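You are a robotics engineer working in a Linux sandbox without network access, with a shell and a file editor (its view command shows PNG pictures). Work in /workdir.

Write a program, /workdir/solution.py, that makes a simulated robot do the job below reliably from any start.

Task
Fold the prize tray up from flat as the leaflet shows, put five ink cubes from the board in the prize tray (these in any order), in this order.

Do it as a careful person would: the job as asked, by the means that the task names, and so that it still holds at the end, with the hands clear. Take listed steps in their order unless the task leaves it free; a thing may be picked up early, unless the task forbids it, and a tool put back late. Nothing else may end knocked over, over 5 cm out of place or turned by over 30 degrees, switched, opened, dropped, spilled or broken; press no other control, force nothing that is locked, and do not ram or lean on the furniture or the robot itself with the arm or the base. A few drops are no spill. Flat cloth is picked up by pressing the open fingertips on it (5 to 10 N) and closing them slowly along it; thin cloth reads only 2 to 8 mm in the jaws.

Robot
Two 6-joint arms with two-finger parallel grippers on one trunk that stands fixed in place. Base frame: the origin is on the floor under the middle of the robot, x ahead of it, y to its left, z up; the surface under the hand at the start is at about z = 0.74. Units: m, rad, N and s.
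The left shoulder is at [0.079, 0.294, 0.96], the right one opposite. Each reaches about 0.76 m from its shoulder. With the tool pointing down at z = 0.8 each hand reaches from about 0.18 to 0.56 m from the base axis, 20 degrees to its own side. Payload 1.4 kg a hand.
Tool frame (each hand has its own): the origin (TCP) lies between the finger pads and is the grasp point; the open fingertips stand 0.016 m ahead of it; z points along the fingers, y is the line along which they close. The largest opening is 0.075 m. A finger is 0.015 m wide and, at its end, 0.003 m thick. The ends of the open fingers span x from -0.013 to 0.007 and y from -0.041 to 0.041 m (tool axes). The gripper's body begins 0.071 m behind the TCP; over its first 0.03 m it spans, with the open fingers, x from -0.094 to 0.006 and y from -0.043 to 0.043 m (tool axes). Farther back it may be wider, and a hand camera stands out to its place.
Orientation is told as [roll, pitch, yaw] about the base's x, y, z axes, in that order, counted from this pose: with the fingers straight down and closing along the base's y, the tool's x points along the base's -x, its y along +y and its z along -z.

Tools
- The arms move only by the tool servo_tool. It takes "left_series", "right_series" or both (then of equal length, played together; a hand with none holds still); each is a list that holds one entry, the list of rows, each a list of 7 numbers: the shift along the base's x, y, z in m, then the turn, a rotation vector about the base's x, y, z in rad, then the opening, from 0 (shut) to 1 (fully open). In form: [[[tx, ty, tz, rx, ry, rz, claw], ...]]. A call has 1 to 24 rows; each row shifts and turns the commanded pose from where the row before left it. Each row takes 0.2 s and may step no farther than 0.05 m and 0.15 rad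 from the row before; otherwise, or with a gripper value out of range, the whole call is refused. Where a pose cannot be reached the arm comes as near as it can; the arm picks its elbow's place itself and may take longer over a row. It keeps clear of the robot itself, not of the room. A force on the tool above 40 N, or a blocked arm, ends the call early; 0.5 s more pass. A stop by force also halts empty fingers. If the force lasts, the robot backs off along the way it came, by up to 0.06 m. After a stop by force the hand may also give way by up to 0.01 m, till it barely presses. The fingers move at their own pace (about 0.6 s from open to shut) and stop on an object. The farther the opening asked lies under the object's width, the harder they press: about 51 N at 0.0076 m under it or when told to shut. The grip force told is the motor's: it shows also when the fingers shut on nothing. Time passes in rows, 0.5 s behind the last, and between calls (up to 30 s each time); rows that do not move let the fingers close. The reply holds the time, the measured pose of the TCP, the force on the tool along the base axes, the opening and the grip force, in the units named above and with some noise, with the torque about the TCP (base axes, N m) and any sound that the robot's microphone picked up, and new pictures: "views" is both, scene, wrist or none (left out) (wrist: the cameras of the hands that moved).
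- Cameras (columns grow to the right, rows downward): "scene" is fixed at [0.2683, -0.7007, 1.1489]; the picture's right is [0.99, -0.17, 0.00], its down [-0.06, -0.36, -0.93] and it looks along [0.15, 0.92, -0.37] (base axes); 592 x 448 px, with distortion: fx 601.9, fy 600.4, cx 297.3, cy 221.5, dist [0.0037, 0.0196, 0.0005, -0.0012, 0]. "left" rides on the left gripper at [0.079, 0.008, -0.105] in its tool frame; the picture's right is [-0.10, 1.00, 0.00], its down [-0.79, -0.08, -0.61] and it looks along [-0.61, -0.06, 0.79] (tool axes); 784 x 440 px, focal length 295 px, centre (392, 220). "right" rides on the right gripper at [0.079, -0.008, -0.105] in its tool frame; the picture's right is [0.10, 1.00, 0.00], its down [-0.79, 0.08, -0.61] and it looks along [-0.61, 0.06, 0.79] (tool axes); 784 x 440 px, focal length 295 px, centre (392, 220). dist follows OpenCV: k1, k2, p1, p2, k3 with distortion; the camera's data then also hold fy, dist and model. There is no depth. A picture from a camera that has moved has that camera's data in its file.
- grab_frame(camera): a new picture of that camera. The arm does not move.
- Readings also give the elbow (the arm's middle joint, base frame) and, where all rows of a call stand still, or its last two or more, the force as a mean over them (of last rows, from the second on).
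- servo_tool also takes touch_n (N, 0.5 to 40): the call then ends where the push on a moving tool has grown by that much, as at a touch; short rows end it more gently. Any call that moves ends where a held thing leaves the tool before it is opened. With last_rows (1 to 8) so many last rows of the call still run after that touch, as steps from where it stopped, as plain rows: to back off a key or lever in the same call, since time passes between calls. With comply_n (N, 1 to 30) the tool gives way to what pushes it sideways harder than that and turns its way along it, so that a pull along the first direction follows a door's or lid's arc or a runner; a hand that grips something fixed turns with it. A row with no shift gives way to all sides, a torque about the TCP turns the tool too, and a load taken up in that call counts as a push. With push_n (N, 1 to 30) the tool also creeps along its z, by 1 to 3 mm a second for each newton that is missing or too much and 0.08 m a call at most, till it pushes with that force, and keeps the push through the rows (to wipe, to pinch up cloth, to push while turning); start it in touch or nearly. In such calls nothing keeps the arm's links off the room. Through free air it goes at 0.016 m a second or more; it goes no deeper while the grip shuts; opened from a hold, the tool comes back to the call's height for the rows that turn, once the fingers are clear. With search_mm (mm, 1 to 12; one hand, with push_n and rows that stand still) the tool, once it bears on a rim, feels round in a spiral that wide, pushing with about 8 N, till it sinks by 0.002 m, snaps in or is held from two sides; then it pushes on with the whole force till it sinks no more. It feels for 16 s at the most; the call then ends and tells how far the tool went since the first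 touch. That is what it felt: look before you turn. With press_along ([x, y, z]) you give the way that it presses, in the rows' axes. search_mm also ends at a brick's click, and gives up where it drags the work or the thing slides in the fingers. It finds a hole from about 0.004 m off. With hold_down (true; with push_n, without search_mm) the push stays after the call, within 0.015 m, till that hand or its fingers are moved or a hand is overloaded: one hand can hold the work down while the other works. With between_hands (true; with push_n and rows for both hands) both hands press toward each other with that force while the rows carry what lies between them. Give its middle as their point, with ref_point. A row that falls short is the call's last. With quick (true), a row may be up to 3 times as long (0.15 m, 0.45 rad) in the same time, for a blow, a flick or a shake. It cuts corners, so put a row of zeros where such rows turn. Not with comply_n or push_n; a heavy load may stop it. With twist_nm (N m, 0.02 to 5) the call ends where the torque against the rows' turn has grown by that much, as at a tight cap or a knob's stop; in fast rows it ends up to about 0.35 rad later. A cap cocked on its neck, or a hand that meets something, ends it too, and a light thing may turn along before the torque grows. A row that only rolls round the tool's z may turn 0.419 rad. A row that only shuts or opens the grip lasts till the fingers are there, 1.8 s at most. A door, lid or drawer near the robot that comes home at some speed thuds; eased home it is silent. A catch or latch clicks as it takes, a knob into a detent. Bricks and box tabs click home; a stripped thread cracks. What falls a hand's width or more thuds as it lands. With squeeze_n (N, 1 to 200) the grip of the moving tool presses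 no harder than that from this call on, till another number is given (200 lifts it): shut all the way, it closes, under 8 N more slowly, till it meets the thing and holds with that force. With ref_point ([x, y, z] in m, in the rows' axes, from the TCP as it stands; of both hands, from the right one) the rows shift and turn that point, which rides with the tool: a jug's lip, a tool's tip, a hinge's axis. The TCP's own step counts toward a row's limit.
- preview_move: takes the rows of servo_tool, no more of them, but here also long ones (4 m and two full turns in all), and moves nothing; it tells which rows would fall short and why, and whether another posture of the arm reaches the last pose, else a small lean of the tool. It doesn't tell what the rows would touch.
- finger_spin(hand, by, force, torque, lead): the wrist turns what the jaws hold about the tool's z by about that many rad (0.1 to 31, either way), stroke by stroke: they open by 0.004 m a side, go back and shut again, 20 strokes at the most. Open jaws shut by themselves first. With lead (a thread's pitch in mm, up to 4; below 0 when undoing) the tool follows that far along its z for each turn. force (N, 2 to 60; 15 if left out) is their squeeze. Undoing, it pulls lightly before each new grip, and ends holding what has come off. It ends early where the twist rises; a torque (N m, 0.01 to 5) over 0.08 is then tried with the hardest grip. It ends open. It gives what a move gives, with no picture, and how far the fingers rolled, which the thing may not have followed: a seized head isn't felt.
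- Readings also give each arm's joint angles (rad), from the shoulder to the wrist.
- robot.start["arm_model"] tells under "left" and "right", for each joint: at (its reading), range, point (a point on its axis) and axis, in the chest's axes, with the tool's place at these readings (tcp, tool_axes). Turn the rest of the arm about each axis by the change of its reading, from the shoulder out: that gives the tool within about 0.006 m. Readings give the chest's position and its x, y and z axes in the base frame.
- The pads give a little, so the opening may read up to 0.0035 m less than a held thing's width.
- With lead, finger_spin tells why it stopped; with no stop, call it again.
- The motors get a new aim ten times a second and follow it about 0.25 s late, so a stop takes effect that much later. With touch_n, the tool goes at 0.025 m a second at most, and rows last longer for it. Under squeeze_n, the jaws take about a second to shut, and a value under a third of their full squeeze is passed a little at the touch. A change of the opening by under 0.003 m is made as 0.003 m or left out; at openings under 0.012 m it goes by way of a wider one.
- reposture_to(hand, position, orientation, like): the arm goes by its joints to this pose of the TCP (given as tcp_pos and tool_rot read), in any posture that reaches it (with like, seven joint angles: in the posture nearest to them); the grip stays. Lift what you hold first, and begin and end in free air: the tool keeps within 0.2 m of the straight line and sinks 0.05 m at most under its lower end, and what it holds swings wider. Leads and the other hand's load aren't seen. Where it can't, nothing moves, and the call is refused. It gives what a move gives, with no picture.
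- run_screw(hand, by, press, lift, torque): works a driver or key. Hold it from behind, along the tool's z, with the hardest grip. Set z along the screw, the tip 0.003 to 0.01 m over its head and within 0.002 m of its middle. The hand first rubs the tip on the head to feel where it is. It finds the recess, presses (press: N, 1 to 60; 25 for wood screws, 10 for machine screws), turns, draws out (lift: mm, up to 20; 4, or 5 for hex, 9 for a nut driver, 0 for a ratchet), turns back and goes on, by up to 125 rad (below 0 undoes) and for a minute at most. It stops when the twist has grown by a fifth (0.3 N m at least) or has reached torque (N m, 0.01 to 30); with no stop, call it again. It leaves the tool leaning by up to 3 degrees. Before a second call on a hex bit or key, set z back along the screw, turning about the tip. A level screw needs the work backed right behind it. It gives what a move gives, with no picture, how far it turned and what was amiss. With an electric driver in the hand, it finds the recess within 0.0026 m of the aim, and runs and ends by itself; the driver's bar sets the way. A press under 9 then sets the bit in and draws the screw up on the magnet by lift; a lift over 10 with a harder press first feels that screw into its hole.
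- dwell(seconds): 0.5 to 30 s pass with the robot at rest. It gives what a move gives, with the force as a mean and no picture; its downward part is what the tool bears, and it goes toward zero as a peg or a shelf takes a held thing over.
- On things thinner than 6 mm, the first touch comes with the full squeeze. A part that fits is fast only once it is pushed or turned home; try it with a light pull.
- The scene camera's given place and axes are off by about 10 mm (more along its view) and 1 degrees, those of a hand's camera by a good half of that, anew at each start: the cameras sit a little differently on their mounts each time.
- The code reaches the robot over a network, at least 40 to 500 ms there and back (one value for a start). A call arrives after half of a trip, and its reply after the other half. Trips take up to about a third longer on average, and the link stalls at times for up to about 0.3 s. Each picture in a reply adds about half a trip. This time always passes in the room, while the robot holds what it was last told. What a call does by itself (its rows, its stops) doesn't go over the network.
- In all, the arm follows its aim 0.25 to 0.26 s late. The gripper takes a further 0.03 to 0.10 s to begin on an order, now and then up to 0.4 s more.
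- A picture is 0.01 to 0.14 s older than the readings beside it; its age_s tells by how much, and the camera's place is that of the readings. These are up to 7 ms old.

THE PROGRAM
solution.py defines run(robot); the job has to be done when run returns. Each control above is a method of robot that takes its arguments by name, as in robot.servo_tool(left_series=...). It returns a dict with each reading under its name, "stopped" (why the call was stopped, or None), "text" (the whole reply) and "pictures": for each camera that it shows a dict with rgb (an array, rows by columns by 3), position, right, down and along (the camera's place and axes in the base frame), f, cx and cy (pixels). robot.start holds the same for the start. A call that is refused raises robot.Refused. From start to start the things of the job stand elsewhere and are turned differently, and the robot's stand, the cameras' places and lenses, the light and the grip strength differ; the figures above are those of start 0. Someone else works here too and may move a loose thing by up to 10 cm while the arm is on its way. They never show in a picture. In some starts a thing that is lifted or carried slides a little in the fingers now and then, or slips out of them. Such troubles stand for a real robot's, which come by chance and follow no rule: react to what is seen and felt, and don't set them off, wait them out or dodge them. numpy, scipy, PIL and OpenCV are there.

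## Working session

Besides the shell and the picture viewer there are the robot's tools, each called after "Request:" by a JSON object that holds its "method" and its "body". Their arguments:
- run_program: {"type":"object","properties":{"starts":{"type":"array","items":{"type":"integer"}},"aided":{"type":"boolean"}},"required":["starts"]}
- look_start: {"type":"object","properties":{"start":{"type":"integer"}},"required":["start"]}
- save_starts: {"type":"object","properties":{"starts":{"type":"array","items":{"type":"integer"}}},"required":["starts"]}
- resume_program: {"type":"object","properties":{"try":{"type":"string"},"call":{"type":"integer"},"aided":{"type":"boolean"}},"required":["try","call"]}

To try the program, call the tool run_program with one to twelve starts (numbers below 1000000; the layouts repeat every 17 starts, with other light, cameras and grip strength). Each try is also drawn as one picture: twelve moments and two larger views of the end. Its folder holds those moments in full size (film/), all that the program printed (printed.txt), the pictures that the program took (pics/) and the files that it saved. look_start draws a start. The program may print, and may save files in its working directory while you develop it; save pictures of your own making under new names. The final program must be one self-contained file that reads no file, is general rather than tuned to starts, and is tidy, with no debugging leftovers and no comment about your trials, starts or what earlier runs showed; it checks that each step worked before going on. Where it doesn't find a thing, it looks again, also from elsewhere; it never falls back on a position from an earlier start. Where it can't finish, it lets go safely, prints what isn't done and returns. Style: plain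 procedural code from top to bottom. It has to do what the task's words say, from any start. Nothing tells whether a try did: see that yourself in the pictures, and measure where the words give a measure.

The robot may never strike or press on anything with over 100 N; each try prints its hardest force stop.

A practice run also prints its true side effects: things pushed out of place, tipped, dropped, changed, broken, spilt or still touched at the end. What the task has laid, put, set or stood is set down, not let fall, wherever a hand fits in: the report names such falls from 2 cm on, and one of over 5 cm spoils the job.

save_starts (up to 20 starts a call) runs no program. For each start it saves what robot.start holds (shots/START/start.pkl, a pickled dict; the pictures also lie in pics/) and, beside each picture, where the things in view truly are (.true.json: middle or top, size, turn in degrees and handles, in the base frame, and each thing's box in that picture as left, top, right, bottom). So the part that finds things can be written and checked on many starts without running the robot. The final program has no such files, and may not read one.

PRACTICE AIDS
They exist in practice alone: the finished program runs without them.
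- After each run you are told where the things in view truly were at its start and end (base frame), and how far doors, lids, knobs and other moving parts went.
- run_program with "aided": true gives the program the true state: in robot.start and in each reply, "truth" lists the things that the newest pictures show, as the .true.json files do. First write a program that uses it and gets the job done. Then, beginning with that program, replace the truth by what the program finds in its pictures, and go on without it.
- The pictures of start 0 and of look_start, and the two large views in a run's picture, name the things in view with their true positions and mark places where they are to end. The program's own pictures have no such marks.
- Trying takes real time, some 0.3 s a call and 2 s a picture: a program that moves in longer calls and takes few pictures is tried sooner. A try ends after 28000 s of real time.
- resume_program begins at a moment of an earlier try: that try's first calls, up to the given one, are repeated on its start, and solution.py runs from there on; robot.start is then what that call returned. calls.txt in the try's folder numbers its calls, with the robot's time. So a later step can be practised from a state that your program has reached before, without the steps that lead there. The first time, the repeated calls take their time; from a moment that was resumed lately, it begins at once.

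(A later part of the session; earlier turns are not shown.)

Request:
{"method": "run_program", "body": {"starts": [85,87,89,90,92,95,97,99,96,88,91,93], "aided": true}}

```text
start 85: the program ran to its end; ended at 1883 s after 824 calls; force stops 4, the hardest at 40 N; side effects: none; picture: runs/075_start85/film.png
truly, at the start (base frame, m): prize tray middle [0.366, 0.193, 0.741], turned -110.0 degrees; ink cube middle [0.405, -0.149, 0.76], turned -88.0 degrees; prize tray inside top [0.369, 0.191, 0.742], turned -110.0 degrees; ink cube middle [0.405, -0.071, 0.76], turned -94.0 degrees; ink cube middle [0.325, -0.071, 0.76], turned -87.0 degrees; ink cube middle [0.325, -0.149, 0.76], turned -95.0 degrees; ink cube middle [0.485, -0.11, 0.76], turned -86.0 degrees; prize tray right outer wall middle [0.326, 0.082, 0.741], turned to 0.0 degrees (shut 90.0, open 0.0); prize tray right wall top middle [0.318, 0.059, 0.741], turned to 0.0 degrees (shut 90.0, open 0.0); prize tray right front ear middle [0.246, 0.107, 0.741], turned to 0.0 degrees (shut 90.0, open 0.0); prize tray right inner wall middle [0.31, 0.036, 0.741], turned to 0.0 degrees (shut 90.0, open 0.0); prize tray front wall middle [0.285, 0.222, 0.741], turned to 0.0 degrees (shut 90.0, open 0.0); prize tray right back ear middle [0.404, 0.051, 0.741], turned to 0.0 degrees (shut 90.0, open 0.0); prize tray back wall middle [0.446, 0.164, 0.741], turned to 0.0 degrees (shut 90.0, open 0.0); board middle [0.405, -0.11, 0.745], turned -90.0 degrees; prize tray left outer wall middle [0.405, 0.304, 0.741], turned to 0.0 degrees (shut 90.0, open 0.0)
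truly, at the end (base frame, m): prize tray middle [0.372, 0.174, 0.741], turned 90.0 degrees; ink cube middle [0.395, 0.224, 0.752], turned -91.0 degrees; prize tray inside top [0.368, 0.174, 0.742], turned 90.0 degrees; ink cube middle [0.348, 0.223, 0.752], turned -90.0 degrees; ink cube middle [0.395, 0.177, 0.752], turned -90.0 degrees; ink cube middle [0.349, 0.176, 0.752], turned -17.0 degrees; ink cube middle [0.394, 0.131, 0.752], turned 0.0 degrees; prize tray right wall top middle [0.372, 0.268, 0.785], turned to 89.0 degrees (shut 90.0, open 0.0); prize tray right back ear middle [0.336, 0.268, 0.762], turned to 89.6 degrees (shut 90.0, open 0.0); prize tray right outer wall middle [0.372, 0.27, 0.763], turned to 89.4 degrees (shut 90.0, open 0.0); prize tray right inner wall middle [0.372, 0.265, 0.764], turned to 90.0 degrees (shut 90.0, open 0.0); leaf-stamped t-shirt middle [0.448, -0.356, 0.77], its own corners (two of the hem, then the upper outer ends) [[0.467, -0.308, 0.742], [0.462, -0.373, 0.741], [0.465, -0.44, 0.741], [0.409, -0.294, 0.741]], the middle of its top edge [0.437, -0.409, 0.767], 21% lying open; prize tray back wall middle [0.308, 0.174, 0.763], turned to 89.9 degrees (shut 90.0, open 0.0); prize tray front wall middle [0.436, 0.174, 0.763], turned to 89.4 degrees (shut 90.0, open 0.0); folded yellow t-shirt middle [0.4, -0.665, 0.771], turned -89.0 degrees; folded yellow t-shirt middle [0.41, -0.66, 0.75], turned -91.0 degrees
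truly, parts that move: prize tray right outer wall turns from 90 (shut) to 0 (open) degrees: 0 at the start, -0.3 to 90.5 on the way, 89.4 at the end; prize tray right wall top turns from 90 (shut) to 0 (open) degrees: 0 at the start, -0.9 to 90.8 on the way, 89 at the end; prize tray right front ear turns from 90 (shut) to 0 (open) degrees: 0 at the start, -3.6 to 146.5 on the way, 89.5 at the end; prize tray right inner wall turns from 90 (shut) to 0 (open) degrees: 0 at the start, -0.1 to 111.8 on the way, 90 at the end; prize tray front wall turns from 90 (shut) to 0 (open) degrees: 0 at the start, 0 to 138.8 on the way, 89.4 at the end; prize tray right back ear turns from 90 (shut) to 0 (open) degrees: 0 at the start, -18.5 to 154.9 on the way, 89.6 at the end; prize tray back wall turns from 90 (shut) to 0 (open) degrees: 0 at the start, 0 to 145.5 on the way, 89.9 at the end; prize tray left outer wall turns from 90 (shut) to 0 (open) degrees: 0 at the start, -0.3 to 90.3 on the way, 89.4 at the end
The tray is folded and latched, and the five ink cubes are in it.

start 87: the program ran to its end; ended at 1406 s after 621 calls; force stops 1, the hardest at 40 N; side effects: none; picture: runs/075_start87/film.png
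truly, at the start (base frame, m): prize tray middle [0.391, 0.155, 0.741], turned -103.0 degrees; ink cube middle [0.546, -0.113, 0.76], turned 92.0 degrees; prize tray inside top [0.395, 0.154, 0.742], turned -103.0 degrees; ink cube middle [0.466, -0.123, 0.76], turned 99.0 degrees; ink cube middle [0.392, -0.172, 0.76], turned 101.0 degrees; ink cube middle [0.476, -0.201, 0.76], turned 93.0 degrees; ink cube middle [0.556, -0.19, 0.76], turned 100.0 degrees; board middle [0.471, -0.162, 0.745], turned 97.0 degrees; prize tray right front ear middle [0.282, 0.056, 0.741], turned to 0.0 degrees (shut 90.0, open 0.0); prize tray right outer wall middle [0.365, 0.04, 0.741], turned to 0.0 degrees (shut 90.0, open 0.0); prize tray right wall top middle [0.359, 0.016, 0.741], turned to 0.0 degrees (shut 90.0, open 0.0); prize tray right inner wall middle [0.353, -0.007, 0.741], turned to 0.0 degrees (shut 90.0, open 0.0); prize tray front wall middle [0.308, 0.174, 0.741], turned to 0.0 degrees (shut 90.0, open 0.0); prize tray right back ear middle [0.446, 0.017, 0.741], turned to 0.0 degrees (shut 90.0, open 0.0); leaf-stamped t-shirt middle [0.498, -0.406, 0.77], its own corners (two of the hem, then the upper outer ends) [[0.517, -0.358, 0.742], [0.512, -0.423, 0.741], [0.515, -0.49, 0.741], [0.459, -0.344, 0.741]], the middle of its top edge [0.487, -0.459, 0.767], 21% lying open; prize tray back wall middle [0.475, 0.135, 0.741], turned to 0.0 degrees (shut 90.0, open 0.0)
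truly, at the end (base frame, m): prize tray middle [0.381, 0.143, 0.741], turned 89.0 degrees; ink cube middle [0.352, 0.194, 0.752], turned 179.0 degrees; prize tray inside top [0.377, 0.143, 0.742], turned 89.0 degrees; ink cube middle [0.404, 0.195, 0.752], turned 161.0 degrees; ink cube middle [0.353, 0.144, 0.752], turned 179.0 degrees; ink cube middle [0.401, 0.147, 0.752], turned 159.0 degrees; ink cube middle [0.355, 0.098, 0.752], turned -179.0 degrees; prize tray right wall top middle [0.381, 0.237, 0.785], turned to 88.8 degrees (shut 90.0, open 0.0); prize tray right back ear middle [0.345, 0.237, 0.762], turned to 89.5 degrees (shut 90.0, open 0.0); prize tray right outer wall middle [0.382, 0.239, 0.763], turned to 89.4 degrees (shut 90.0, open 0.0); prize tray right inner wall middle [0.381, 0.234, 0.764], turned to 90.9 degrees (shut 90.0, open 0.0); leaf-stamped t-shirt middle [0.498, -0.406, 0.77], its own corners (two of the hem, then the upper outer ends) [[0.517, -0.358, 0.742], [0.512, -0.423, 0.741], [0.515, -0.49, 0.741], [0.459, -0.344, 0.741]], the middle of its top edge [0.487, -0.459, 0.767], 21% lying open; prize tray back wall middle [0.317, 0.144, 0.763], turned to 89.3 degrees (shut 90.0, open 0.0); prize tray front wall middle [0.444, 0.142, 0.763], turned to 90.6 degrees (shut 90.0, open 0.0); board middle [0.471, -0.162, 0.745], turned 97.0 degrees; prize tray left wall top middle [0.38, 0.049, 0.785], turned to 95.3 degrees (shut 90.0, open 0.0)
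truly, parts that move: prize tray right front ear turns from 90 (shut) to 0 (open) degrees: 0 at the start, -3.1 to 145.8 on the way, 89.6 at the end; prize tray right outer wall turns from 90 (shut) to 0 (open) degrees: 0 at the start, -0.3 to 90.2 on the way, 89.4 at the end; prize tray right wall top turns from 90 (shut) to 0 (open) degrees: 0 at the start, -0.9 to 106.1 on the way, 88.8 at the end; prize tray right inner wall turns from 90 (shut) to 0 (open) degrees: 0 at the start, -0.1 to 107.3 on the way, 90.9 at the end; prize tray front wall turns from 90 (shut) to 0 (open) degrees: 0 at the start, 0 to 138.7 on the way, 90.6 at the end; prize tray right back ear turns from 90 (shut) to 0 (open) degrees: 0 at the start, -10.4 to 155 on the way, 89.5 at the end; prize tray back wall turns from 90 (shut) to 0 (open) degrees: 0 at the start, 0 to 142.4 on the way, 89.3 at the end; prize tray left outer wall turns from 90 (shut) to 0 (open) degrees: 0 at the start, -0.3 to 90.6 on the way, 89.4 at the end
The tray is folded and latched, and the five ink cubes are in it.

start 89: the program ran to its end; ended at 2551 s after 1205 calls; force stops 2, the hardest at 40 N; side effects: none; picture: runs/075_start89/film.png
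truly, at the start (base frame, m): prize tray middle [0.336, 0.088, 0.741], turned -87.0 degrees; ink cube middle [0.404, -0.165, 0.76], turned -91.0 degrees; prize tray inside top [0.34, 0.088, 0.742], turned -87.0 degrees; ink cube middle [0.486, -0.2, 0.76], turned -83.0 degrees; ink cube middle [0.324, -0.169, 0.76], turned -84.0 degrees; ink cube middle [0.328, -0.247, 0.76], turned -92.0 degrees; ink cube middle [0.408, -0.243, 0.76], turned -85.0 degrees; prize tray right front ear middle [0.259, -0.038, 0.741], turned to 0.0 degrees (shut 90.0, open 0.0); prize tray front wall middle [0.25, 0.083, 0.741], turned to 0.0 degrees (shut 90.0, open 0.0); prize tray right outer wall middle [0.343, -0.03, 0.741], turned to 0.0 degrees (shut 90.0, open 0.0); prize tray right wall top middle [0.344, -0.054, 0.741], turned to 0.0 degrees (shut 90.0, open 0.0); board middle [0.406, -0.204, 0.745], turned -87.0 degrees; prize tray right inner wall middle [0.345, -0.078, 0.741], turned to 0.0 degrees (shut 90.0, open 0.0); leaf-stamped t-shirt middle [0.448, -0.456, 0.77], its own corners (two of the hem, then the upper outer ends) [[0.467, -0.408, 0.742], [0.462, -0.473, 0.741], [0.465, -0.54, 0.741], [0.409, -0.394, 0.741]], the middle of its top edge [0.437, -0.509, 0.767], 21% lying open; prize tray right back ear middle [0.427, -0.028, 0.741], turned to 0.0 degrees (shut 90.0, open 0.0); prize tray back wall middle [0.421, 0.093, 0.741], turned to 0.0 degrees (shut 90.0, open 0.0)
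truly, at the end (base frame, m): prize tray middle [0.376, 0.088, 0.741], turned 90.0 degrees; ink cube middle [0.397, 0.139, 0.752], turned 0.0 degrees; prize tray inside top [0.372, 0.088, 0.742], turned 90.0 degrees; ink cube middle [0.354, 0.147, 0.752], turned 3.0 degrees; ink cube middle [0.401, 0.089, 0.752], turned -1.0 degrees; ink cube middle [0.401, 0.04, 0.752], turned 0.0 degrees; ink cube middle [0.349, 0.109, 0.752], turned 1.0 degrees; leaf-stamped t-shirt middle [0.448, -0.456, 0.77], its own corners (two of the hem, then the upper outer ends) [[0.467, -0.408, 0.742], [0.462, -0.473, 0.741], [0.465, -0.54, 0.741], [0.409, -0.394, 0.741]], the middle of its top edge [0.437, -0.509, 0.767], 21% lying open; prize tray right wall top middle [0.376, 0.182, 0.785], turned to 88.2 degrees (shut 90.0, open 0.0); prize tray right back ear middle [0.34, 0.182, 0.762], turned to 89.6 degrees (shut 90.0, open 0.0); prize tray right outer wall middle [0.376, 0.184, 0.763], turned to 89.4 degrees (shut 90.0, open 0.0); prize tray right inner wall middle [0.376, 0.179, 0.764], turned to 91.8 degrees (shut 90.0, open 0.0); board middle [0.406, -0.204, 0.745], turned -87.0 degrees; prize tray back wall middle [0.313, 0.088, 0.763], turned to 90.0 degrees (shut 90.0, open 0.0); prize tray front wall middle [0.44, 0.088, 0.763], turned to 89.5 degrees (shut 90.0, open 0.0); folded yellow t-shirt middle [0.4, -0.765, 0.771], turned -89.0 degrees
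truly, parts that move: prize tray right front ear turns from 90 (shut) to 0 (open) degrees: 0 at the start, -5.6 to 148.2 on the way, 89.6 at the end; prize tray front wall turns from 90 (shut) to 0 (open) degrees: 0 at the start, 0 to 140 on the way, 89.5 at the end; prize tray right outer wall turns from 90 (shut) to 0 (open) degrees: 0 at the start, -0.2 to 90 on the way, 89.4 at the end; prize tray right wall top turns from 90 (shut) to 0 (open) degrees: 0 at the start, -1.3 to 139.5 on the way, 88.2 at the end; prize tray right inner wall turns from 90 (shut) to 0 (open) degrees: 0 at the start, -25.2 to 114.2 on the way, 91.8 at the end; prize tray right back ear turns from 90 (shut) to 0 (open) degrees: 0 at the start, -24.6 to 156.4 on the way, 89.6 at the end; prize tray back wall turns from 90 (shut) to 0 (open) degrees: 0 at the start, 0 to 147.9 on the way, 90 at the end; prize tray left front ear turns from 90 (shut) to 0 (open) degrees: 0 at the start, -5.6 to 154.8 on the way, 89.5 at the end
Trying again, as only 3 ink cubes are seen in the tray.
Trying again, as only 3 ink cubes are seen in the tray.
The tray is folded and latched, and the five ink cubes are in it.

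start 90: the program ran to its end; ended at 1325 s after 613 calls; force stops 1, the hardest at 40 N; side effects: none; picture: runs/075_start90/film.png
truly, at the start (base frame, m): prize tray middle [0.428, 0.117, 0.741], turned -55.0 degrees; ink cube middle [0.399, -0.125, 0.76], turned -97.0 degrees; prize tray inside top [0.431, 0.119, 0.742], turned -55.0 degrees; ink cube middle [0.319, -0.121, 0.76], turned -90.0 degrees; ink cube middle [0.315, -0.198, 0.76], turned -98.0 degrees; ink cube middle [0.395, -0.202, 0.76], turned -91.0 degrees; ink cube middle [0.477, -0.168, 0.76], turned -89.0 degrees; prize tray front wall middle [0.357, 0.068, 0.741], turned to 0.0 degrees (shut 90.0, open 0.0); board middle [0.397, -0.164, 0.745], turned -93.0 degrees; prize tray left front ear middle [0.29, 0.168, 0.741], turned to 0.0 degrees (shut 90.0, open 0.0); prize tray left outer wall middle [0.36, 0.214, 0.741], turned to 0.0 degrees (shut 90.0, open 0.0); prize tray right front ear middle [0.428, -0.031, 0.741], turned to 0.0 degrees (shut 90.0, open 0.0); prize tray left wall top middle [0.346, 0.234, 0.741], turned to 0.0 degrees (shut 90.0, open 0.0); leaf-stamped t-shirt middle [0.448, -0.406, 0.77], its own corners (two of the hem, then the upper outer ends) [[0.467, -0.358, 0.742], [0.462, -0.423, 0.741], [0.465, -0.49, 0.741], [0.409, -0.344, 0.741]], the middle of its top edge [0.437, -0.459, 0.767], 21% lying open; prize tray left inner wall middle [0.333, 0.253, 0.741], turned to 0.0 degrees (shut 90.0, open 0.0); prize tray right outer wall middle [0.495, 0.02, 0.741], turned to 0.0 degrees (shut 90.0, open 0.0)
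truly, at the end (base frame, m): prize tray middle [0.405, 0.145, 0.741], turned 89.0 degrees; ink cube middle [0.382, 0.195, 0.752], turned -90.0 degrees; prize tray inside top [0.401, 0.145, 0.742], turned 89.0 degrees; ink cube middle [0.426, 0.195, 0.752], turned -91.0 degrees; ink cube middle [0.38, 0.145, 0.752], turned -1.0 degrees; ink cube middle [0.427, 0.146, 0.752], turned 0.0 degrees; ink cube middle [0.378, 0.101, 0.752], turned 0.0 degrees; leaf-stamped t-shirt middle [0.448, -0.406, 0.77], its own corners (two of the hem, then the upper outer ends) [[0.467, -0.358, 0.742], [0.462, -0.423, 0.741], [0.465, -0.49, 0.741], [0.409, -0.344, 0.741]], the middle of its top edge [0.437, -0.459, 0.767], 21% lying open; prize tray right wall top middle [0.406, 0.239, 0.785], turned to 86.5 degrees (shut 90.0, open 0.0); prize tray right back ear middle [0.37, 0.239, 0.762], turned to 89.5 degrees (shut 90.0, open 0.0); prize tray right outer wall middle [0.406, 0.241, 0.763], turned to 89.4 degrees (shut 90.0, open 0.0); prize tray right inner wall middle [0.406, 0.236, 0.764], turned to 92.5 degrees (shut 90.0, open 0.0); prize tray back wall middle [0.341, 0.146, 0.763], turned to 89.4 degrees (shut 90.0, open 0.0); board middle [0.397, -0.164, 0.745], turned -93.0 degrees; prize tray front wall middle [0.468, 0.145, 0.763], turned to 90.6 degrees (shut 90.0, open 0.0); folded yellow t-shirt middle [0.4, -0.715, 0.771], turned -89.0 degrees
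truly, parts that move: prize tray front wall turns from 90 (shut) to 0 (open) degrees: 0 at the start, 0 to 140.2 on the way, 90.6 at the end; prize tray left front ear turns from 90 (shut) to 0 (open) degrees: 0 at the start, -8.5 to 154.9 on the way, 89.6 at the end; prize tray left outer wall turns from 90 (shut) to 0 (open) degrees: 0 at the start, -0.3 to 90.4 on the way, 89.4 at the end; prize tray right front ear turns from 90 (shut) to 0 (open) degrees: 0 at the start, -8.5 to 149.4 on the way, 89.6 at the end; prize tray left wall top turns from 90 (shut) to 0 (open) degrees: 0 at the start, -0.8 to 87.4 on the way, 86.1 at the end; prize tray left inner wall turns from 90 (shut) to 0 (open) degrees: 0 at the start, 0 to 108.4 on the way, 93 at the end; prize tray right outer wall turns from 90 (shut) to 0 (open) degrees: 0 at the start, -0.2 to 90.4 on the way, 89.4 at the end; prize tray back wall turns from 90 (shut) to 0 (open) degrees: 0 at the start, 0 to 148 on the way, 89.4 at the end
The tray is folded and latched, and the five ink cubes are in it.

start 92: the program ran to its end; ended at 1317 s after 642 calls; force stops 4, the hardest at 40 N; side effects: none; picture: runs/075_start92/film.png
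truly, at the start (base frame, m): prize tray middle [0.531, 0.178, 0.741], turned -90.0 degrees; ink cube middle [0.51, -0.101, 0.76], turned -91.0 degrees; prize tray inside top [0.535, 0.178, 0.742], turned -90.0 degrees; ink cube middle [0.514, -0.023, 0.76], turned -97.0 degrees; ink cube middle [0.43, -0.097, 0.76], turned -98.0 degrees; ink cube middle [0.434, -0.019, 0.76], turned -90.0 degrees; ink cube middle [0.592, -0.065, 0.76], turned -89.0 degrees; prize tray front wall middle [0.445, 0.178, 0.741], turned to 0.0 degrees (shut 90.0, open 0.0); prize tray left front ear middle [0.447, 0.299, 0.741], turned to 0.0 degrees (shut 90.0, open 0.0); prize tray right front ear middle [0.447, 0.057, 0.741], turned to 0.0 degrees (shut 90.0, open 0.0); prize tray left outer wall middle [0.531, 0.296, 0.741], turned to 0.0 degrees (shut 90.0, open 0.0); board middle [0.512, -0.062, 0.745], turned -93.0 degrees; prize tray left wall top middle [0.531, 0.32, 0.741], turned to 0.0 degrees (shut 90.0, open 0.0); prize tray left inner wall middle [0.531, 0.344, 0.741], turned to 0.0 degrees (shut 90.0, open 0.0); leaf-stamped t-shirt middle [0.548, -0.306, 0.77], its own corners (two of the hem, then the upper outer ends) [[0.567, -0.258, 0.742], [0.562, -0.323, 0.741], [0.565, -0.39, 0.741], [0.509, -0.244, 0.741]], the middle of its top edge [0.537, -0.359, 0.767], 21% lying open; prize tray right outer wall middle [0.531, 0.06, 0.741], turned to -0.0 degrees (shut 90.0, open 0.0)
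truly, at the end (base frame, m): prize tray middle [0.395, 0.235, 0.741], turned 88.0 degrees; ink cube middle [0.418, 0.289, 0.752], turned -1.0 degrees; prize tray inside top [0.391, 0.235, 0.742], turned 88.0 degrees; ink cube middle [0.374, 0.284, 0.752], turned -92.0 degrees; ink cube middle [0.419, 0.235, 0.752], turned -92.0 degrees; ink cube middle [0.374, 0.236, 0.752], turned -92.0 degrees; ink cube middle [0.372, 0.191, 0.752], turned -19.0 degrees; prize tray right wall top middle [0.398, 0.329, 0.785], turned to 88.7 degrees (shut 90.0, open 0.0); prize tray right back ear middle [0.362, 0.33, 0.762], turned to 89.5 degrees (shut 90.0, open 0.0); prize tray right outer wall middle [0.399, 0.331, 0.763], turned to 89.4 degrees (shut 90.0, open 0.0); prize tray right inner wall middle [0.398, 0.327, 0.764], turned to 91.5 degrees (shut 90.0, open 0.0); prize tray back wall middle [0.331, 0.238, 0.763], turned to 88.8 degrees (shut 90.0, open 0.0); prize tray front wall middle [0.459, 0.233, 0.763], turned to 89.4 degrees (shut 90.0, open 0.0); prize tray left wall top middle [0.392, 0.142, 0.785], turned to 87.6 degrees (shut 90.0, open 0.0); prize tray left back ear middle [0.356, 0.143, 0.762], turned to 89.5 degrees (shut 90.0, open 0.0); leaf-stamped t-shirt middle [0.548, -0.306, 0.77], its own corners (two of the hem, then the upper outer ends) [[0.567, -0.258, 0.742], [0.562, -0.323, 0.741], [0.565, -0.39, 0.741], [0.509, -0.244, 0.741]], the middle of its top edge [0.537, -0.359, 0.767], 21% lying open
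truly, parts that move: prize tray front wall turns from 90 (shut) to 0 (open) degrees: 0 at the start, 0 to 138.1 on the way, 89.4 at the end; prize tray left front ear turns from 90 (shut) to 0 (open) degrees: 0 at the start, -2.2 to 151.3 on the way, 89.5 at the end; prize tray right front ear turns from 90 (shut) to 0 (open) degrees: 0 at the start, -2.2 to 148.1 on the way, 89.6 at the end; prize tray left outer wall turns from 90 (shut) to 0 (open) degrees: 0 at the start, -0.3 to 92.6 on the way, 89.3 at the end; prize tray left wall top turns from 90 (shut) to 0 (open) degrees: 0 at the start, -0.7 to 98.9 on the way, 87.6 at the end; prize tray left inner wall turns from 90 (shut) to 0 (open) degrees: 0 at the start, -0.1 to 121.3 on the way, 91.4 at the end; prize tray right outer wall turns from 90 (shut) to 0 (open) degrees: -0 at the start, -1.9 to 90 on the way, 89.4 at the end; prize tray right wall top turns from 90 (shut) to 0 (open) degrees: -0 at the start, -0.5 to 115.2 on the way, 88.7 at the end
The tray is folded and latched, and the five ink cubes are in it.

start 95: the program ran to its end; ended at 1518 s after 616 calls; force stops 0; side effects: none; picture: runs/075_start95/film.png
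truly, at the start (base frame, m): prize tray middle [0.492, 0.27, 0.741], turned -63.0 degrees; ink cube middle [0.444, -0.101, 0.76], turned -95.0 degrees; prize tray inside top [0.496, 0.272, 0.742], turned -63.0 degrees; ink cube middle [0.523, -0.023, 0.76], turned -94.0 degrees; ink cube middle [0.524, -0.101, 0.76], turned -88.0 degrees; ink cube middle [0.604, -0.061, 0.76], turned -86.0 degrees; ink cube middle [0.443, -0.023, 0.76], turned -87.0 degrees; prize tray front wall middle [0.416, 0.231, 0.741], turned to 0.0 degrees (shut 90.0, open 0.0); prize tray left front ear middle [0.362, 0.339, 0.741], turned to 0.0 degrees (shut 90.0, open 0.0); prize tray right front ear middle [0.474, 0.124, 0.741], turned to 0.0 degrees (shut 90.0, open 0.0); board middle [0.524, -0.062, 0.745], turned -90.0 degrees; prize tray left outer wall middle [0.438, 0.375, 0.741], turned to 0.0 degrees (shut 90.0, open 0.0); prize tray right outer wall middle [0.547, 0.166, 0.741], turned to 0.0 degrees (shut 90.0, open 0.0); prize tray left wall top middle [0.427, 0.397, 0.741], turned to 0.0 degrees (shut 90.0, open 0.0); prize tray right wall top middle [0.558, 0.144, 0.741], turned to 0.0 degrees (shut 90.0, open 0.0); prize tray left inner wall middle [0.416, 0.418, 0.741], turned to 0.0 degrees (shut 90.0, open 0.0)
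truly, at the end (base frame, m): prize tray middle [0.39, 0.13, 0.741], turned 89.0 degrees; ink cube middle [0.365, 0.18, 0.752], turned -94.0 degrees; prize tray inside top [0.386, 0.13, 0.742], turned 89.0 degrees; ink cube middle [0.414, 0.179, 0.752], turned -90.0 degrees; ink cube middle [0.362, 0.136, 0.752], turned -92.0 degrees; ink cube middle [0.412, 0.129, 0.752], turned -21.0 degrees; ink cube middle [0.364, 0.083, 0.752], turned -3.0 degrees; prize tray right wall top middle [0.391, 0.224, 0.785], turned to 87.1 degrees (shut 90.0, open 0.0); prize tray right back ear middle [0.355, 0.224, 0.762], turned to 89.6 degrees (shut 90.0, open 0.0); prize tray right outer wall middle [0.391, 0.226, 0.763], turned to 89.4 degrees (shut 90.0, open 0.0); prize tray right inner wall middle [0.391, 0.221, 0.764], turned to 92.0 degrees (shut 90.0, open 0.0); leaf-stamped t-shirt middle [0.548, -0.306, 0.769], its own corners (two of the hem, then the upper outer ends) [[0.567, -0.258, 0.742], [0.562, -0.323, 0.741], [0.565, -0.39, 0.741], [0.509, -0.244, 0.741]], the middle of its top edge [0.536, -0.358, 0.766], 21% lying open; prize tray back wall middle [0.326, 0.131, 0.763], turned to 90.1 degrees (shut 90.0, open 0.0); folded yellow t-shirt middle [0.5, -0.615, 0.771], turned -89.0 degrees; folded yellow t-shirt middle [0.51, -0.611, 0.75], turned -91.0 degrees; prize tray front wall middle [0.453, 0.129, 0.763], turned to 90.4 degrees (shut 90.0, open 0.0)
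truly, parts that move: prize tray front wall turns from 90 (shut) to 0 (open) degrees: 0 at the start, 0 to 140.1 on the way, 90.4 at the end; prize tray left front ear turns from 90 (shut) to 0 (open) degrees: 0 at the start, -5.9 to 150.4 on the way, 89.6 at the end; prize tray right front ear turns from 90 (shut) to 0 (open) degrees: 0 at the start, -5.9 to 147.4 on the way, 89.6 at the end; prize tray left outer wall turns from 90 (shut) to 0 (open) degrees: 0 at the start, -0.3 to 90.5 on the way, 89.4 at the end; prize tray right outer wall turns from 90 (shut) to 0 (open) degrees: 0 at the start, -0.2 to 90.5 on the way, 89.4 at the end; prize tray left wall top turns from 90 (shut) to 0 (open) degrees: 0 at the start, -0.5 to 114.6 on the way, 89 at the end; prize tray right wall top turns from 90 (shut) to 0 (open) degrees: 0 at the start, -0.3 to 88.9 on the way, 87.1 at the end; prize tray left inner wall turns from 90 (shut) to 0 (open) degrees: 0 at the start, -0.6 to 107.1 on the way, 90.1 at the end
The tray is folded and latched, and the five ink cubes are in it.

start 97: the program ran to its end; ended at 1433 s after 596 calls; force stops 3, the hardest at 40 N; side effects: none; picture: runs/075_start97/film.png
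truly, at the start (base frame, m): prize tray middle [0.402, 0.265, 0.741], turned -87.0 degrees; ink cube middle [0.511, -0.068, 0.76], turned -93.0 degrees; prize tray inside top [0.406, 0.265, 0.742], turned -87.0 degrees; ink cube middle [0.436, -0.02, 0.76], turned -101.0 degrees; ink cube middle [0.347, -0.089, 0.76], turned -102.0 degrees; ink cube middle [0.427, -0.098, 0.76], turned -95.0 degrees; ink cube middle [0.356, -0.011, 0.76], turned -94.0 degrees; prize tray front wall middle [0.316, 0.26, 0.741], turned to 0.0 degrees (shut 90.0, open 0.0); board middle [0.431, -0.059, 0.745], turned -97.0 degrees; prize tray right outer wall middle [0.409, 0.147, 0.741], turned to 0.0 degrees (shut 90.0, open 0.0); prize tray back wall middle [0.487, 0.27, 0.741], turned to 0.0 degrees (shut 90.0, open 0.0); prize tray right front ear middle [0.325, 0.14, 0.741], turned to 0.0 degrees (shut 90.0, open 0.0); prize tray left outer wall middle [0.395, 0.383, 0.741], turned to 0.0 degrees (shut 90.0, open 0.0); prize tray right wall top middle [0.41, 0.123, 0.741], turned to 0.0 degrees (shut 90.0, open 0.0); prize tray left front ear middle [0.311, 0.381, 0.741], turned to 0.0 degrees (shut 90.0, open 0.0); prize tray left wall top middle [0.394, 0.407, 0.741], turned to 0.0 degrees (shut 90.0, open 0.0)
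truly, at the end (base frame, m): prize tray middle [0.392, 0.273, 0.741], turned 90.0 degrees; ink cube middle [0.364, 0.324, 0.752], turned 0.0 degrees; prize tray inside top [0.388, 0.273, 0.742], turned 90.0 degrees; ink cube middle [0.411, 0.324, 0.752], turned 87.0 degrees; ink cube middle [0.365, 0.273, 0.752], turned 90.0 degrees; ink cube middle [0.415, 0.275, 0.752], turned -89.0 degrees; ink cube middle [0.415, 0.227, 0.752], turned -90.0 degrees; prize tray right wall top middle [0.392, 0.367, 0.785], turned to 87.3 degrees (shut 90.0, open 0.0); prize tray right outer wall middle [0.392, 0.369, 0.763], turned to 89.4 degrees (shut 90.0, open 0.0); prize tray right inner wall middle [0.392, 0.365, 0.764], turned to 92.8 degrees (shut 90.0, open 0.0); prize tray back wall middle [0.329, 0.273, 0.763], turned to 90.5 degrees (shut 90.0, open 0.0); prize tray front wall middle [0.455, 0.274, 0.763], turned to 90.6 degrees (shut 90.0, open 0.0); leaf-stamped t-shirt middle [0.498, -0.306, 0.77], its own corners (two of the hem, then the upper outer ends) [[0.517, -0.257, 0.742], [0.512, -0.323, 0.741], [0.515, -0.39, 0.741], [0.459, -0.243, 0.741]], the middle of its top edge [0.487, -0.359, 0.767], 21% lying open; prize tray left wall top middle [0.392, 0.18, 0.785], turned to 86.1 degrees (shut 90.0, open 0.0); prize tray left back ear middle [0.357, 0.18, 0.761], turned to 89.6 degrees (shut 90.0, open 0.0); prize tray left inner wall middle [0.392, 0.183, 0.764], turned to 93.0 degrees (shut 90.0, open 0.0)
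truly, parts that move: prize tray front wall turns from 90 (shut) to 0 (open) degrees: 0 at the start, 0 to 140.1 on the way, 90.6 at the end; prize tray right outer wall turns from 90 (shut) to 0 (open) degrees: 0 at the start, -0.3 to 90.1 on the way, 89.4 at the end; prize tray back wall turns from 90 (shut) to 0 (open) degrees: 0 at the start, 0 to 144.9 on the way, 90.5 at the end; prize tray right front ear turns from 90 (shut) to 0 (open) degrees: 0 at the start, -6.9 to 151.6 on the way, 89.6 at the end; prize tray left outer wall turns from 90 (shut) to 0 (open) degrees: 0 at the start, -0.3 to 91.7 on the way, 89.4 at the end; prize tray right wall top turns from 90 (shut) to 0 (open) degrees: 0 at the start, -0.3 to 117.6 on the way, 87.3 at the end; prize tray left front ear turns from 90 (shut) to 0 (open) degrees: 0 at the start, -6.9 to 151.7 on the way, 89.6 at the end; prize tray left wall top turns from 90 (shut) to 0 (open) degrees: 0 at the start, 0 to 94.9 on the way, 86.1 at the end
The tray is folded and latched, and the five ink cubes are in it.

start 99: the program ran to its end; ended at 1672 s after 814 calls; force stops 3, the hardest at 40 N; side effects: none; picture: runs/075_start99/film.png
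truly, at the start (base frame, m): prize tray middle [0.51, 0.075, 0.741], turned -82.0 degrees; ink cube middle [0.506, -0.315, 0.76], turned 86.0 degrees; prize tray inside top [0.513, 0.075, 0.742], turned -82.0 degrees; ink cube middle [0.586, -0.315, 0.76], turned 93.0 degrees; ink cube middle [0.506, -0.237, 0.76], turned 92.0 degrees; ink cube middle [0.586, -0.237, 0.76], turned 85.0 degrees; ink cube middle [0.426, -0.276, 0.76], turned 94.0 degrees; prize tray front wall middle [0.425, 0.063, 0.741], turned to 0.0 degrees (shut 90.0, open 0.0); prize tray right front ear middle [0.443, -0.057, 0.741], turned to 0.0 degrees (shut 90.0, open 0.0); prize tray left front ear middle [0.409, 0.183, 0.741], turned to 0.0 degrees (shut 90.0, open 0.0); prize tray right outer wall middle [0.526, -0.042, 0.741], turned to 0.0 degrees (shut 90.0, open 0.0); prize tray right wall top middle [0.529, -0.066, 0.741], turned to 0.0 degrees (shut 90.0, open 0.0); prize tray right inner wall middle [0.533, -0.09, 0.741], turned to 0.0 degrees (shut 90.0, open 0.0); prize tray left outer wall middle [0.493, 0.192, 0.741], turned to 0.0 degrees (shut 90.0, open 0.0); prize tray left wall top middle [0.49, 0.216, 0.741], turned to 0.0 degrees (shut 90.0, open 0.0); prize tray left inner wall middle [0.487, 0.239, 0.741], turned to 0.0 degrees (shut 90.0, open 0.0)
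truly, at the end (base frame, m): prize tray middle [0.398, 0.078, 0.741], turned 90.0 degrees; ink cube middle [0.373, 0.127, 0.752], turned 180.0 degrees; prize tray inside top [0.394, 0.078, 0.742], turned 90.0 degrees; ink cube middle [0.422, 0.126, 0.752], turned 161.0 degrees; ink cube middle [0.373, 0.078, 0.752], turned 180.0 degrees; ink cube middle [0.42, 0.08, 0.752], turned 179.0 degrees; ink cube middle [0.374, 0.033, 0.752], turned 180.0 degrees; prize tray right wall top middle [0.398, 0.172, 0.785], turned to 90.0 degrees (shut 90.0, open 0.0); prize tray right back ear middle [0.362, 0.172, 0.762], turned to 89.5 degrees (shut 90.0, open 0.0); prize tray right outer wall middle [0.398, 0.174, 0.763], turned to 89.4 degrees (shut 90.0, open 0.0); prize tray right inner wall middle [0.398, 0.169, 0.763], turned to 89.1 degrees (shut 90.0, open 0.0); leaf-stamped t-shirt middle [0.548, -0.456, 0.77], its own corners (two of the hem, then the upper outer ends) [[0.567, -0.408, 0.742], [0.562, -0.473, 0.741], [0.565, -0.54, 0.741], [0.509, -0.394, 0.741]], the middle of its top edge [0.537, -0.509, 0.766], 21% lying open; board middle [0.506, -0.276, 0.745], turned 90.0 degrees; prize tray back wall middle [0.334, 0.078, 0.763], turned to 89.4 degrees (shut 90.0, open 0.0); prize tray front wall middle [0.461, 0.078, 0.763], turned to 90.3 degrees (shut 90.0, open 0.0); prize tray left wall top middle [0.398, -0.016, 0.785], turned to 88.0 degrees (shut 90.0, open 0.0)
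truly, parts that move: prize tray front wall turns from 90 (shut) to 0 (open) degrees: 0 at the start, 0 to 140.3 on the way, 90.3 at the end; prize tray right front ear turns from 90 (shut) to 0 (open) degrees: 0 at the start, -5.8 to 149.5 on the way, 89.6 at the end; prize tray left front ear turns from 90 (shut) to 0 (open) degrees: 0 at the start, -5.8 to 155 on the way, 89.6 at the end; prize tray right outer wall turns from 90 (shut) to 0 (open) degrees: 0 at the start, -0.3 to 90.7 on the way, 89.4 at the end; prize tray right wall top turns from 90 (shut) to 0 (open) degrees: 0 at the start, -9.3 to 105.6 on the way, 90 at the end; prize tray right inner wall turns from 90 (shut) to 0 (open) degrees: 0 at the start, -0.7 to 135.3 on the way, 89.1 at the end; prize tray left outer wall turns from 90 (shut) to 0 (open) degrees: 0 at the start, -0.3 to 90.3 on the way, 89.4 at the end; prize tray left wall top turns from 90 (shut) to 0 (open) degrees: 0 at the start, -0.5 to 90.1 on the way, 88 at the end
Trying again, as the tray has slid under the holding hand.
The tray is folded and latched, and the five ink cubes are in it.

start 96: the program ran to its end; ended at 1339 s after 642 calls; force stops 6, the hardest at 40 N; side effects: none; picture: runs/075_start96/film.png
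truly, at the start (base frame, m): prize tray middle [0.392, 0.31, 0.741], turned 60.0 degrees; ink cube middle [0.38, 0.046, 0.76], turned -103.0 degrees; prize tray inside top [0.389, 0.312, 0.742], turned 60.0 degrees; ink cube middle [0.368, -0.031, 0.76], turned -97.0 degrees; ink cube middle [0.289, -0.018, 0.76], turned -104.0 degrees; ink cube middle [0.453, -0.005, 0.76], turned -95.0 degrees; ink cube middle [0.301, 0.059, 0.76], turned -96.0 degrees; prize tray left back ear middle [0.259, 0.248, 0.741], turned to 0.0 degrees (shut 90.0, open 0.0); prize tray left outer wall middle [0.333, 0.208, 0.741], turned to 0.0 degrees (shut 90.0, open 0.0); prize tray left wall top middle [0.32, 0.187, 0.741], turned to 0.0 degrees (shut 90.0, open 0.0); prize tray left inner wall middle [0.308, 0.166, 0.741], turned to 0.0 degrees (shut 90.0, open 0.0); prize tray back wall middle [0.319, 0.353, 0.741], turned to 0.0 degrees (shut 90.0, open 0.0); prize tray left front ear middle [0.404, 0.163, 0.741], turned to 0.0 degrees (shut 90.0, open 0.0); prize tray front wall middle [0.466, 0.266, 0.741], turned to 0.0 degrees (shut 90.0, open 0.0); folded yellow t-shirt middle [0.4, -0.565, 0.771], turned -89.0 degrees; leaf-stamped t-shirt middle [0.448, -0.256, 0.77], its own corners (two of the hem, then the upper outer ends) [[0.467, -0.208, 0.742], [0.462, -0.273, 0.741], [0.465, -0.34, 0.741], [0.409, -0.194, 0.741]], the middle of its top edge [0.437, -0.309, 0.767], 21% lying open
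truly, at the end (base frame, m): prize tray middle [0.383, 0.217, 0.741], turned -90.0 degrees; ink cube middle [0.36, 0.266, 0.752], turned 0.0 degrees; prize tray inside top [0.387, 0.217, 0.742], turned -90.0 degrees; ink cube middle [0.406, 0.267, 0.752], turned 0.0 degrees; ink cube middle [0.365, 0.219, 0.752], turned -90.0 degrees; ink cube middle [0.402, 0.218, 0.752], turned -2.0 degrees; ink cube middle [0.361, 0.17, 0.752], turned -90.0 degrees; prize tray left wall top middle [0.384, 0.311, 0.785], turned to 86.7 degrees (shut 90.0, open 0.0); prize tray left front ear middle [0.348, 0.311, 0.762], turned to 89.5 degrees (shut 90.0, open 0.0); prize tray left outer wall middle [0.384, 0.313, 0.763], turned to 89.4 degrees (shut 90.0, open 0.0); prize tray left inner wall middle [0.384, 0.308, 0.764], turned to 92.3 degrees (shut 90.0, open 0.0); prize tray front wall middle [0.32, 0.217, 0.763], turned to 89.4 degrees (shut 90.0, open 0.0); folded yellow t-shirt middle [0.4, -0.565, 0.771], turned -89.0 degrees; folded yellow t-shirt middle [0.41, -0.56, 0.75], turned -91.0 degrees; leaf-stamped t-shirt middle [0.448, -0.256, 0.77], its own corners (two of the hem, then the upper outer ends) [[0.467, -0.208, 0.742], [0.462, -0.273, 0.741], [0.465, -0.34, 0.741], [0.409, -0.194, 0.741]], the middle of its top edge [0.437, -0.309, 0.767], 21% lying open; prize tray back wall middle [0.447, 0.217, 0.763], turned to 89.7 degrees (shut 90.0, open 0.0)
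truly, parts that move: prize tray left back ear turns from 90 (shut) to 0 (open) degrees: 0 at the start, -5.7 to 148.9 on the way, 89.6 at the end; prize tray left outer wall turns from 90 (shut) to 0 (open) degrees: 0 at the start, -0.2 to 90.1 on the way, 89.4 at the end; prize tray left wall top turns from 90 (shut) to 0 (open) degrees: 0 at the start, -0.1 to 96 on the way, 86.7 at the end; prize tray left inner wall turns from 90 (shut) to 0 (open) degrees: 0 at the start, 0 to 111 on the way, 92.3 at the end; prize tray back wall turns from 90 (shut) to 0 (open) degrees: 0 at the start, 0 to 140.1 on the way, 89.7 at the end; prize tray left front ear turns from 90 (shut) to 0 (open) degrees: 0 at the start, -26.7 to 153.9 on the way, 89.5 at the end; prize tray front wall turns from 90 (shut) to 0 (open) degrees: 0 at the start, 0 to 148.6 on the way, 89.4 at the end; prize tray right outer wall turns from 90 (shut) to 0 (open) degrees: 0 at the start, -0.2 to 92.6 on the way, 89.4 at the end
The tray is folded and latched, and the five ink cubes are in it.

start 88: the program ran to its end; ended at 1478 s after 605 calls; force stops 0; side effects: none; picture: runs/075_start88/film.png
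truly, at the start (base frame, m): prize tray middle [0.371, 0.154, 0.741], turned 85.0 degrees; ink cube middle [0.402, -0.154, 0.76], turned 73.0 degrees; prize tray inside top [0.367, 0.154, 0.742], turned 85.0 degrees; ink cube middle [0.308, -0.213, 0.76], turned 74.0 degrees; ink cube middle [0.324, -0.137, 0.76], turned 80.0 degrees; ink cube middle [0.238, -0.158, 0.76], turned 82.0 degrees; ink cube middle [0.386, -0.23, 0.76], turned 81.0 degrees; board middle [0.316, -0.175, 0.745], turned 78.0 degrees; prize tray left back ear middle [0.276, 0.041, 0.741], turned to 0.0 degrees (shut 90.0, open 0.0); prize tray left outer wall middle [0.36, 0.036, 0.741], turned to 0.0 degrees (shut 90.0, open 0.0); prize tray left wall top middle [0.358, 0.012, 0.741], turned to 0.0 degrees (shut 90.0, open 0.0); prize tray left inner wall middle [0.356, -0.012, 0.741], turned to 0.0 degrees (shut 90.0, open 0.0); leaf-stamped t-shirt middle [0.398, -0.406, 0.77], its own corners (two of the hem, then the upper outer ends) [[0.417, -0.358, 0.742], [0.412, -0.423, 0.741], [0.415, -0.49, 0.741], [0.359, -0.344, 0.741]], the middle of its top edge [0.387, -0.459, 0.767], 21% lying open; prize tray back wall middle [0.286, 0.162, 0.741], turned to 0.0 degrees (shut 90.0, open 0.0); prize tray left front ear middle [0.443, 0.026, 0.741], turned to 0.0 degrees (shut 90.0, open 0.0); leaflet middle [0.6, -0.089, 0.873], turned -101.0 degrees
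truly, at the end (base frame, m): prize tray middle [0.338, 0.134, 0.741], turned -89.0 degrees; ink cube middle [0.362, 0.184, 0.752], turned -179.0 degrees; prize tray inside top [0.342, 0.135, 0.742], turned -89.0 degrees; ink cube middle [0.309, 0.186, 0.752], turned 90.0 degrees; ink cube middle [0.361, 0.133, 0.752], turned -179.0 degrees; ink cube middle [0.309, 0.14, 0.752], turned -177.0 degrees; ink cube middle [0.36, 0.087, 0.752], turned -179.0 degrees; leaf-stamped t-shirt middle [0.398, -0.406, 0.77], its own corners (two of the hem, then the upper outer ends) [[0.417, -0.358, 0.742], [0.412, -0.423, 0.741], [0.415, -0.49, 0.741], [0.359, -0.344, 0.741]], the middle of its top edge [0.387, -0.459, 0.767], 21% lying open; prize tray left wall top middle [0.337, 0.228, 0.785], turned to 92.0 degrees (shut 90.0, open 0.0); prize tray left front ear middle [0.3, 0.227, 0.762], turned to 89.6 degrees (shut 90.0, open 0.0); prize tray left outer wall middle [0.337, 0.23, 0.763], turned to 89.4 degrees (shut 90.0, open 0.0); prize tray left inner wall middle [0.337, 0.226, 0.763], turned to 88.2 degrees (shut 90.0, open 0.0); board middle [0.316, -0.175, 0.745], turned 78.0 degrees; prize tray front wall middle [0.275, 0.133, 0.763], turned to 89.4 degrees (shut 90.0, open 0.0); prize tray back wall middle [0.402, 0.136, 0.763], turned to 90.6 degrees (shut 90.0, open 0.0); folded yellow t-shirt middle [0.35, -0.715, 0.771], turned -89.0 degrees
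truly, parts that move: prize tray left back ear turns from 90 (shut) to 0 (open) degrees: 0 at the start, -5.5 to 146.2 on the way, 89.6 at the end; prize tray left outer wall turns from 90 (shut) to 0 (open) degrees: 0 at the start, -0.3 to 90.5 on the way, 89.4 at the end; prize tray left wall top turns from 90 (shut) to 0 (open) degrees: 0 at the start, -1 to 120.8 on the way, 92 at the end; prize tray left inner wall turns from 90 (shut) to 0 (open) degrees: 0 at the start, -0.7 to 107.7 on the way, 88.2 at the end; prize tray back wall turns from 90 (shut) to 0 (open) degrees: 0 at the start, 0 to 140 on the way, 90.6 at the end; prize tray left front ear turns from 90 (shut) to 0 (open) degrees: 0 at the start, -24.2 to 153.8 on the way, 89.6 at the end; prize tray front wall turns from 90 (shut) to 0 (open) degrees: 0 at the start, 0 to 147.7 on the way, 89.4 at the end; prize tray right outer wall turns from 90 (shut) to 0 (open) degrees: 0 at the start, -0.2 to 90.3 on the way, 89.4 at the end
The tray is folded and latched, and the five ink cubes are in it.

start 91: the program ran to its end; ended at 1105 s after 472 calls; force stops 9, the hardest at 40 N; side effects: none; picture: runs/075_start91/film.png
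truly, at the start (base frame, m): prize tray middle [0.453, 0.238, 0.741], turned -83.0 degrees; ink cube middle [0.393, -0.052, 0.76], turned -89.0 degrees; prize tray inside top [0.457, 0.238, 0.742], turned -83.0 degrees; ink cube middle [0.474, -0.014, 0.76], turned -87.0 degrees; ink cube middle [0.313, -0.051, 0.76], turned -96.0 degrees; ink cube middle [0.394, 0.026, 0.76], turned -95.0 degrees; ink cube middle [0.314, 0.027, 0.76], turned -88.0 degrees; prize tray front wall middle [0.368, 0.228, 0.741], turned to 0.0 degrees (shut 90.0, open 0.0); board middle [0.394, -0.013, 0.745], turned -91.0 degrees; prize tray left front ear middle [0.355, 0.348, 0.741], turned to 0.0 degrees (shut 90.0, open 0.0); prize tray right front ear middle [0.384, 0.108, 0.741], turned to 0.0 degrees (shut 90.0, open 0.0); prize tray left outer wall middle [0.439, 0.355, 0.741], turned to 0.0 degrees (shut 90.0, open 0.0); leaf-stamped t-shirt middle [0.448, -0.256, 0.77], its own corners (two of the hem, then the upper outer ends) [[0.467, -0.208, 0.742], [0.462, -0.273, 0.741], [0.465, -0.34, 0.741], [0.409, -0.194, 0.741]], the middle of its top edge [0.437, -0.309, 0.767], 21% lying open; prize tray left wall top middle [0.436, 0.379, 0.741], turned to 0.0 degrees (shut 90.0, open 0.0); prize tray left inner wall middle [0.434, 0.403, 0.741], turned to 0.0 degrees (shut 90.0, open 0.0); prize tray right outer wall middle [0.467, 0.121, 0.741], turned to -0.0 degrees (shut 90.0, open 0.0)
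truly, at the end (base frame, m): prize tray middle [0.384, 0.276, 0.741], turned -91.0 degrees; ink cube middle [0.392, -0.046, 0.76], turned -85.0 degrees; prize tray inside top [0.388, 0.276, 0.742], turned -91.0 degrees; ink cube middle [0.47, -0.004, 0.76], turned -83.0 degrees; ink cube middle [0.312, -0.05, 0.76], turned -92.0 degrees; ink cube middle [0.388, 0.031, 0.76], turned -91.0 degrees; ink cube middle [0.309, 0.027, 0.76], turned -84.0 degrees; prize tray right outer wall middle [0.382, 0.158, 0.741], turned to 0.3 degrees (shut 90.0, open 0.0); prize tray right front ear middle [0.315, 0.155, 0.761], turned to -1.3 degrees (shut 90.0, open 0.0); prize tray right back ear middle [0.45, 0.154, 0.761], turned to -0.7 degrees (shut 90.0, open 0.0); prize tray right wall top middle [0.382, 0.133, 0.741], turned to -0.1 degrees (shut 90.0, open 0.0); prize tray right inner wall middle [0.382, 0.109, 0.741], turned to 0.0 degrees (shut 90.0, open 0.0); prize tray front wall middle [0.316, 0.276, 0.763], turned to 80.3 degrees (shut 90.0, open 0.0); prize tray back wall middle [0.451, 0.275, 0.763], turned to 80.5 degrees (shut 90.0, open 0.0); prize tray left front ear middle [0.317, 0.397, 0.761], turned to -1.3 degrees (shut 90.0, open 0.0); prize tray left outer wall middle [0.385, 0.394, 0.741], turned to 0.1 degrees (shut 90.0, open 0.0)
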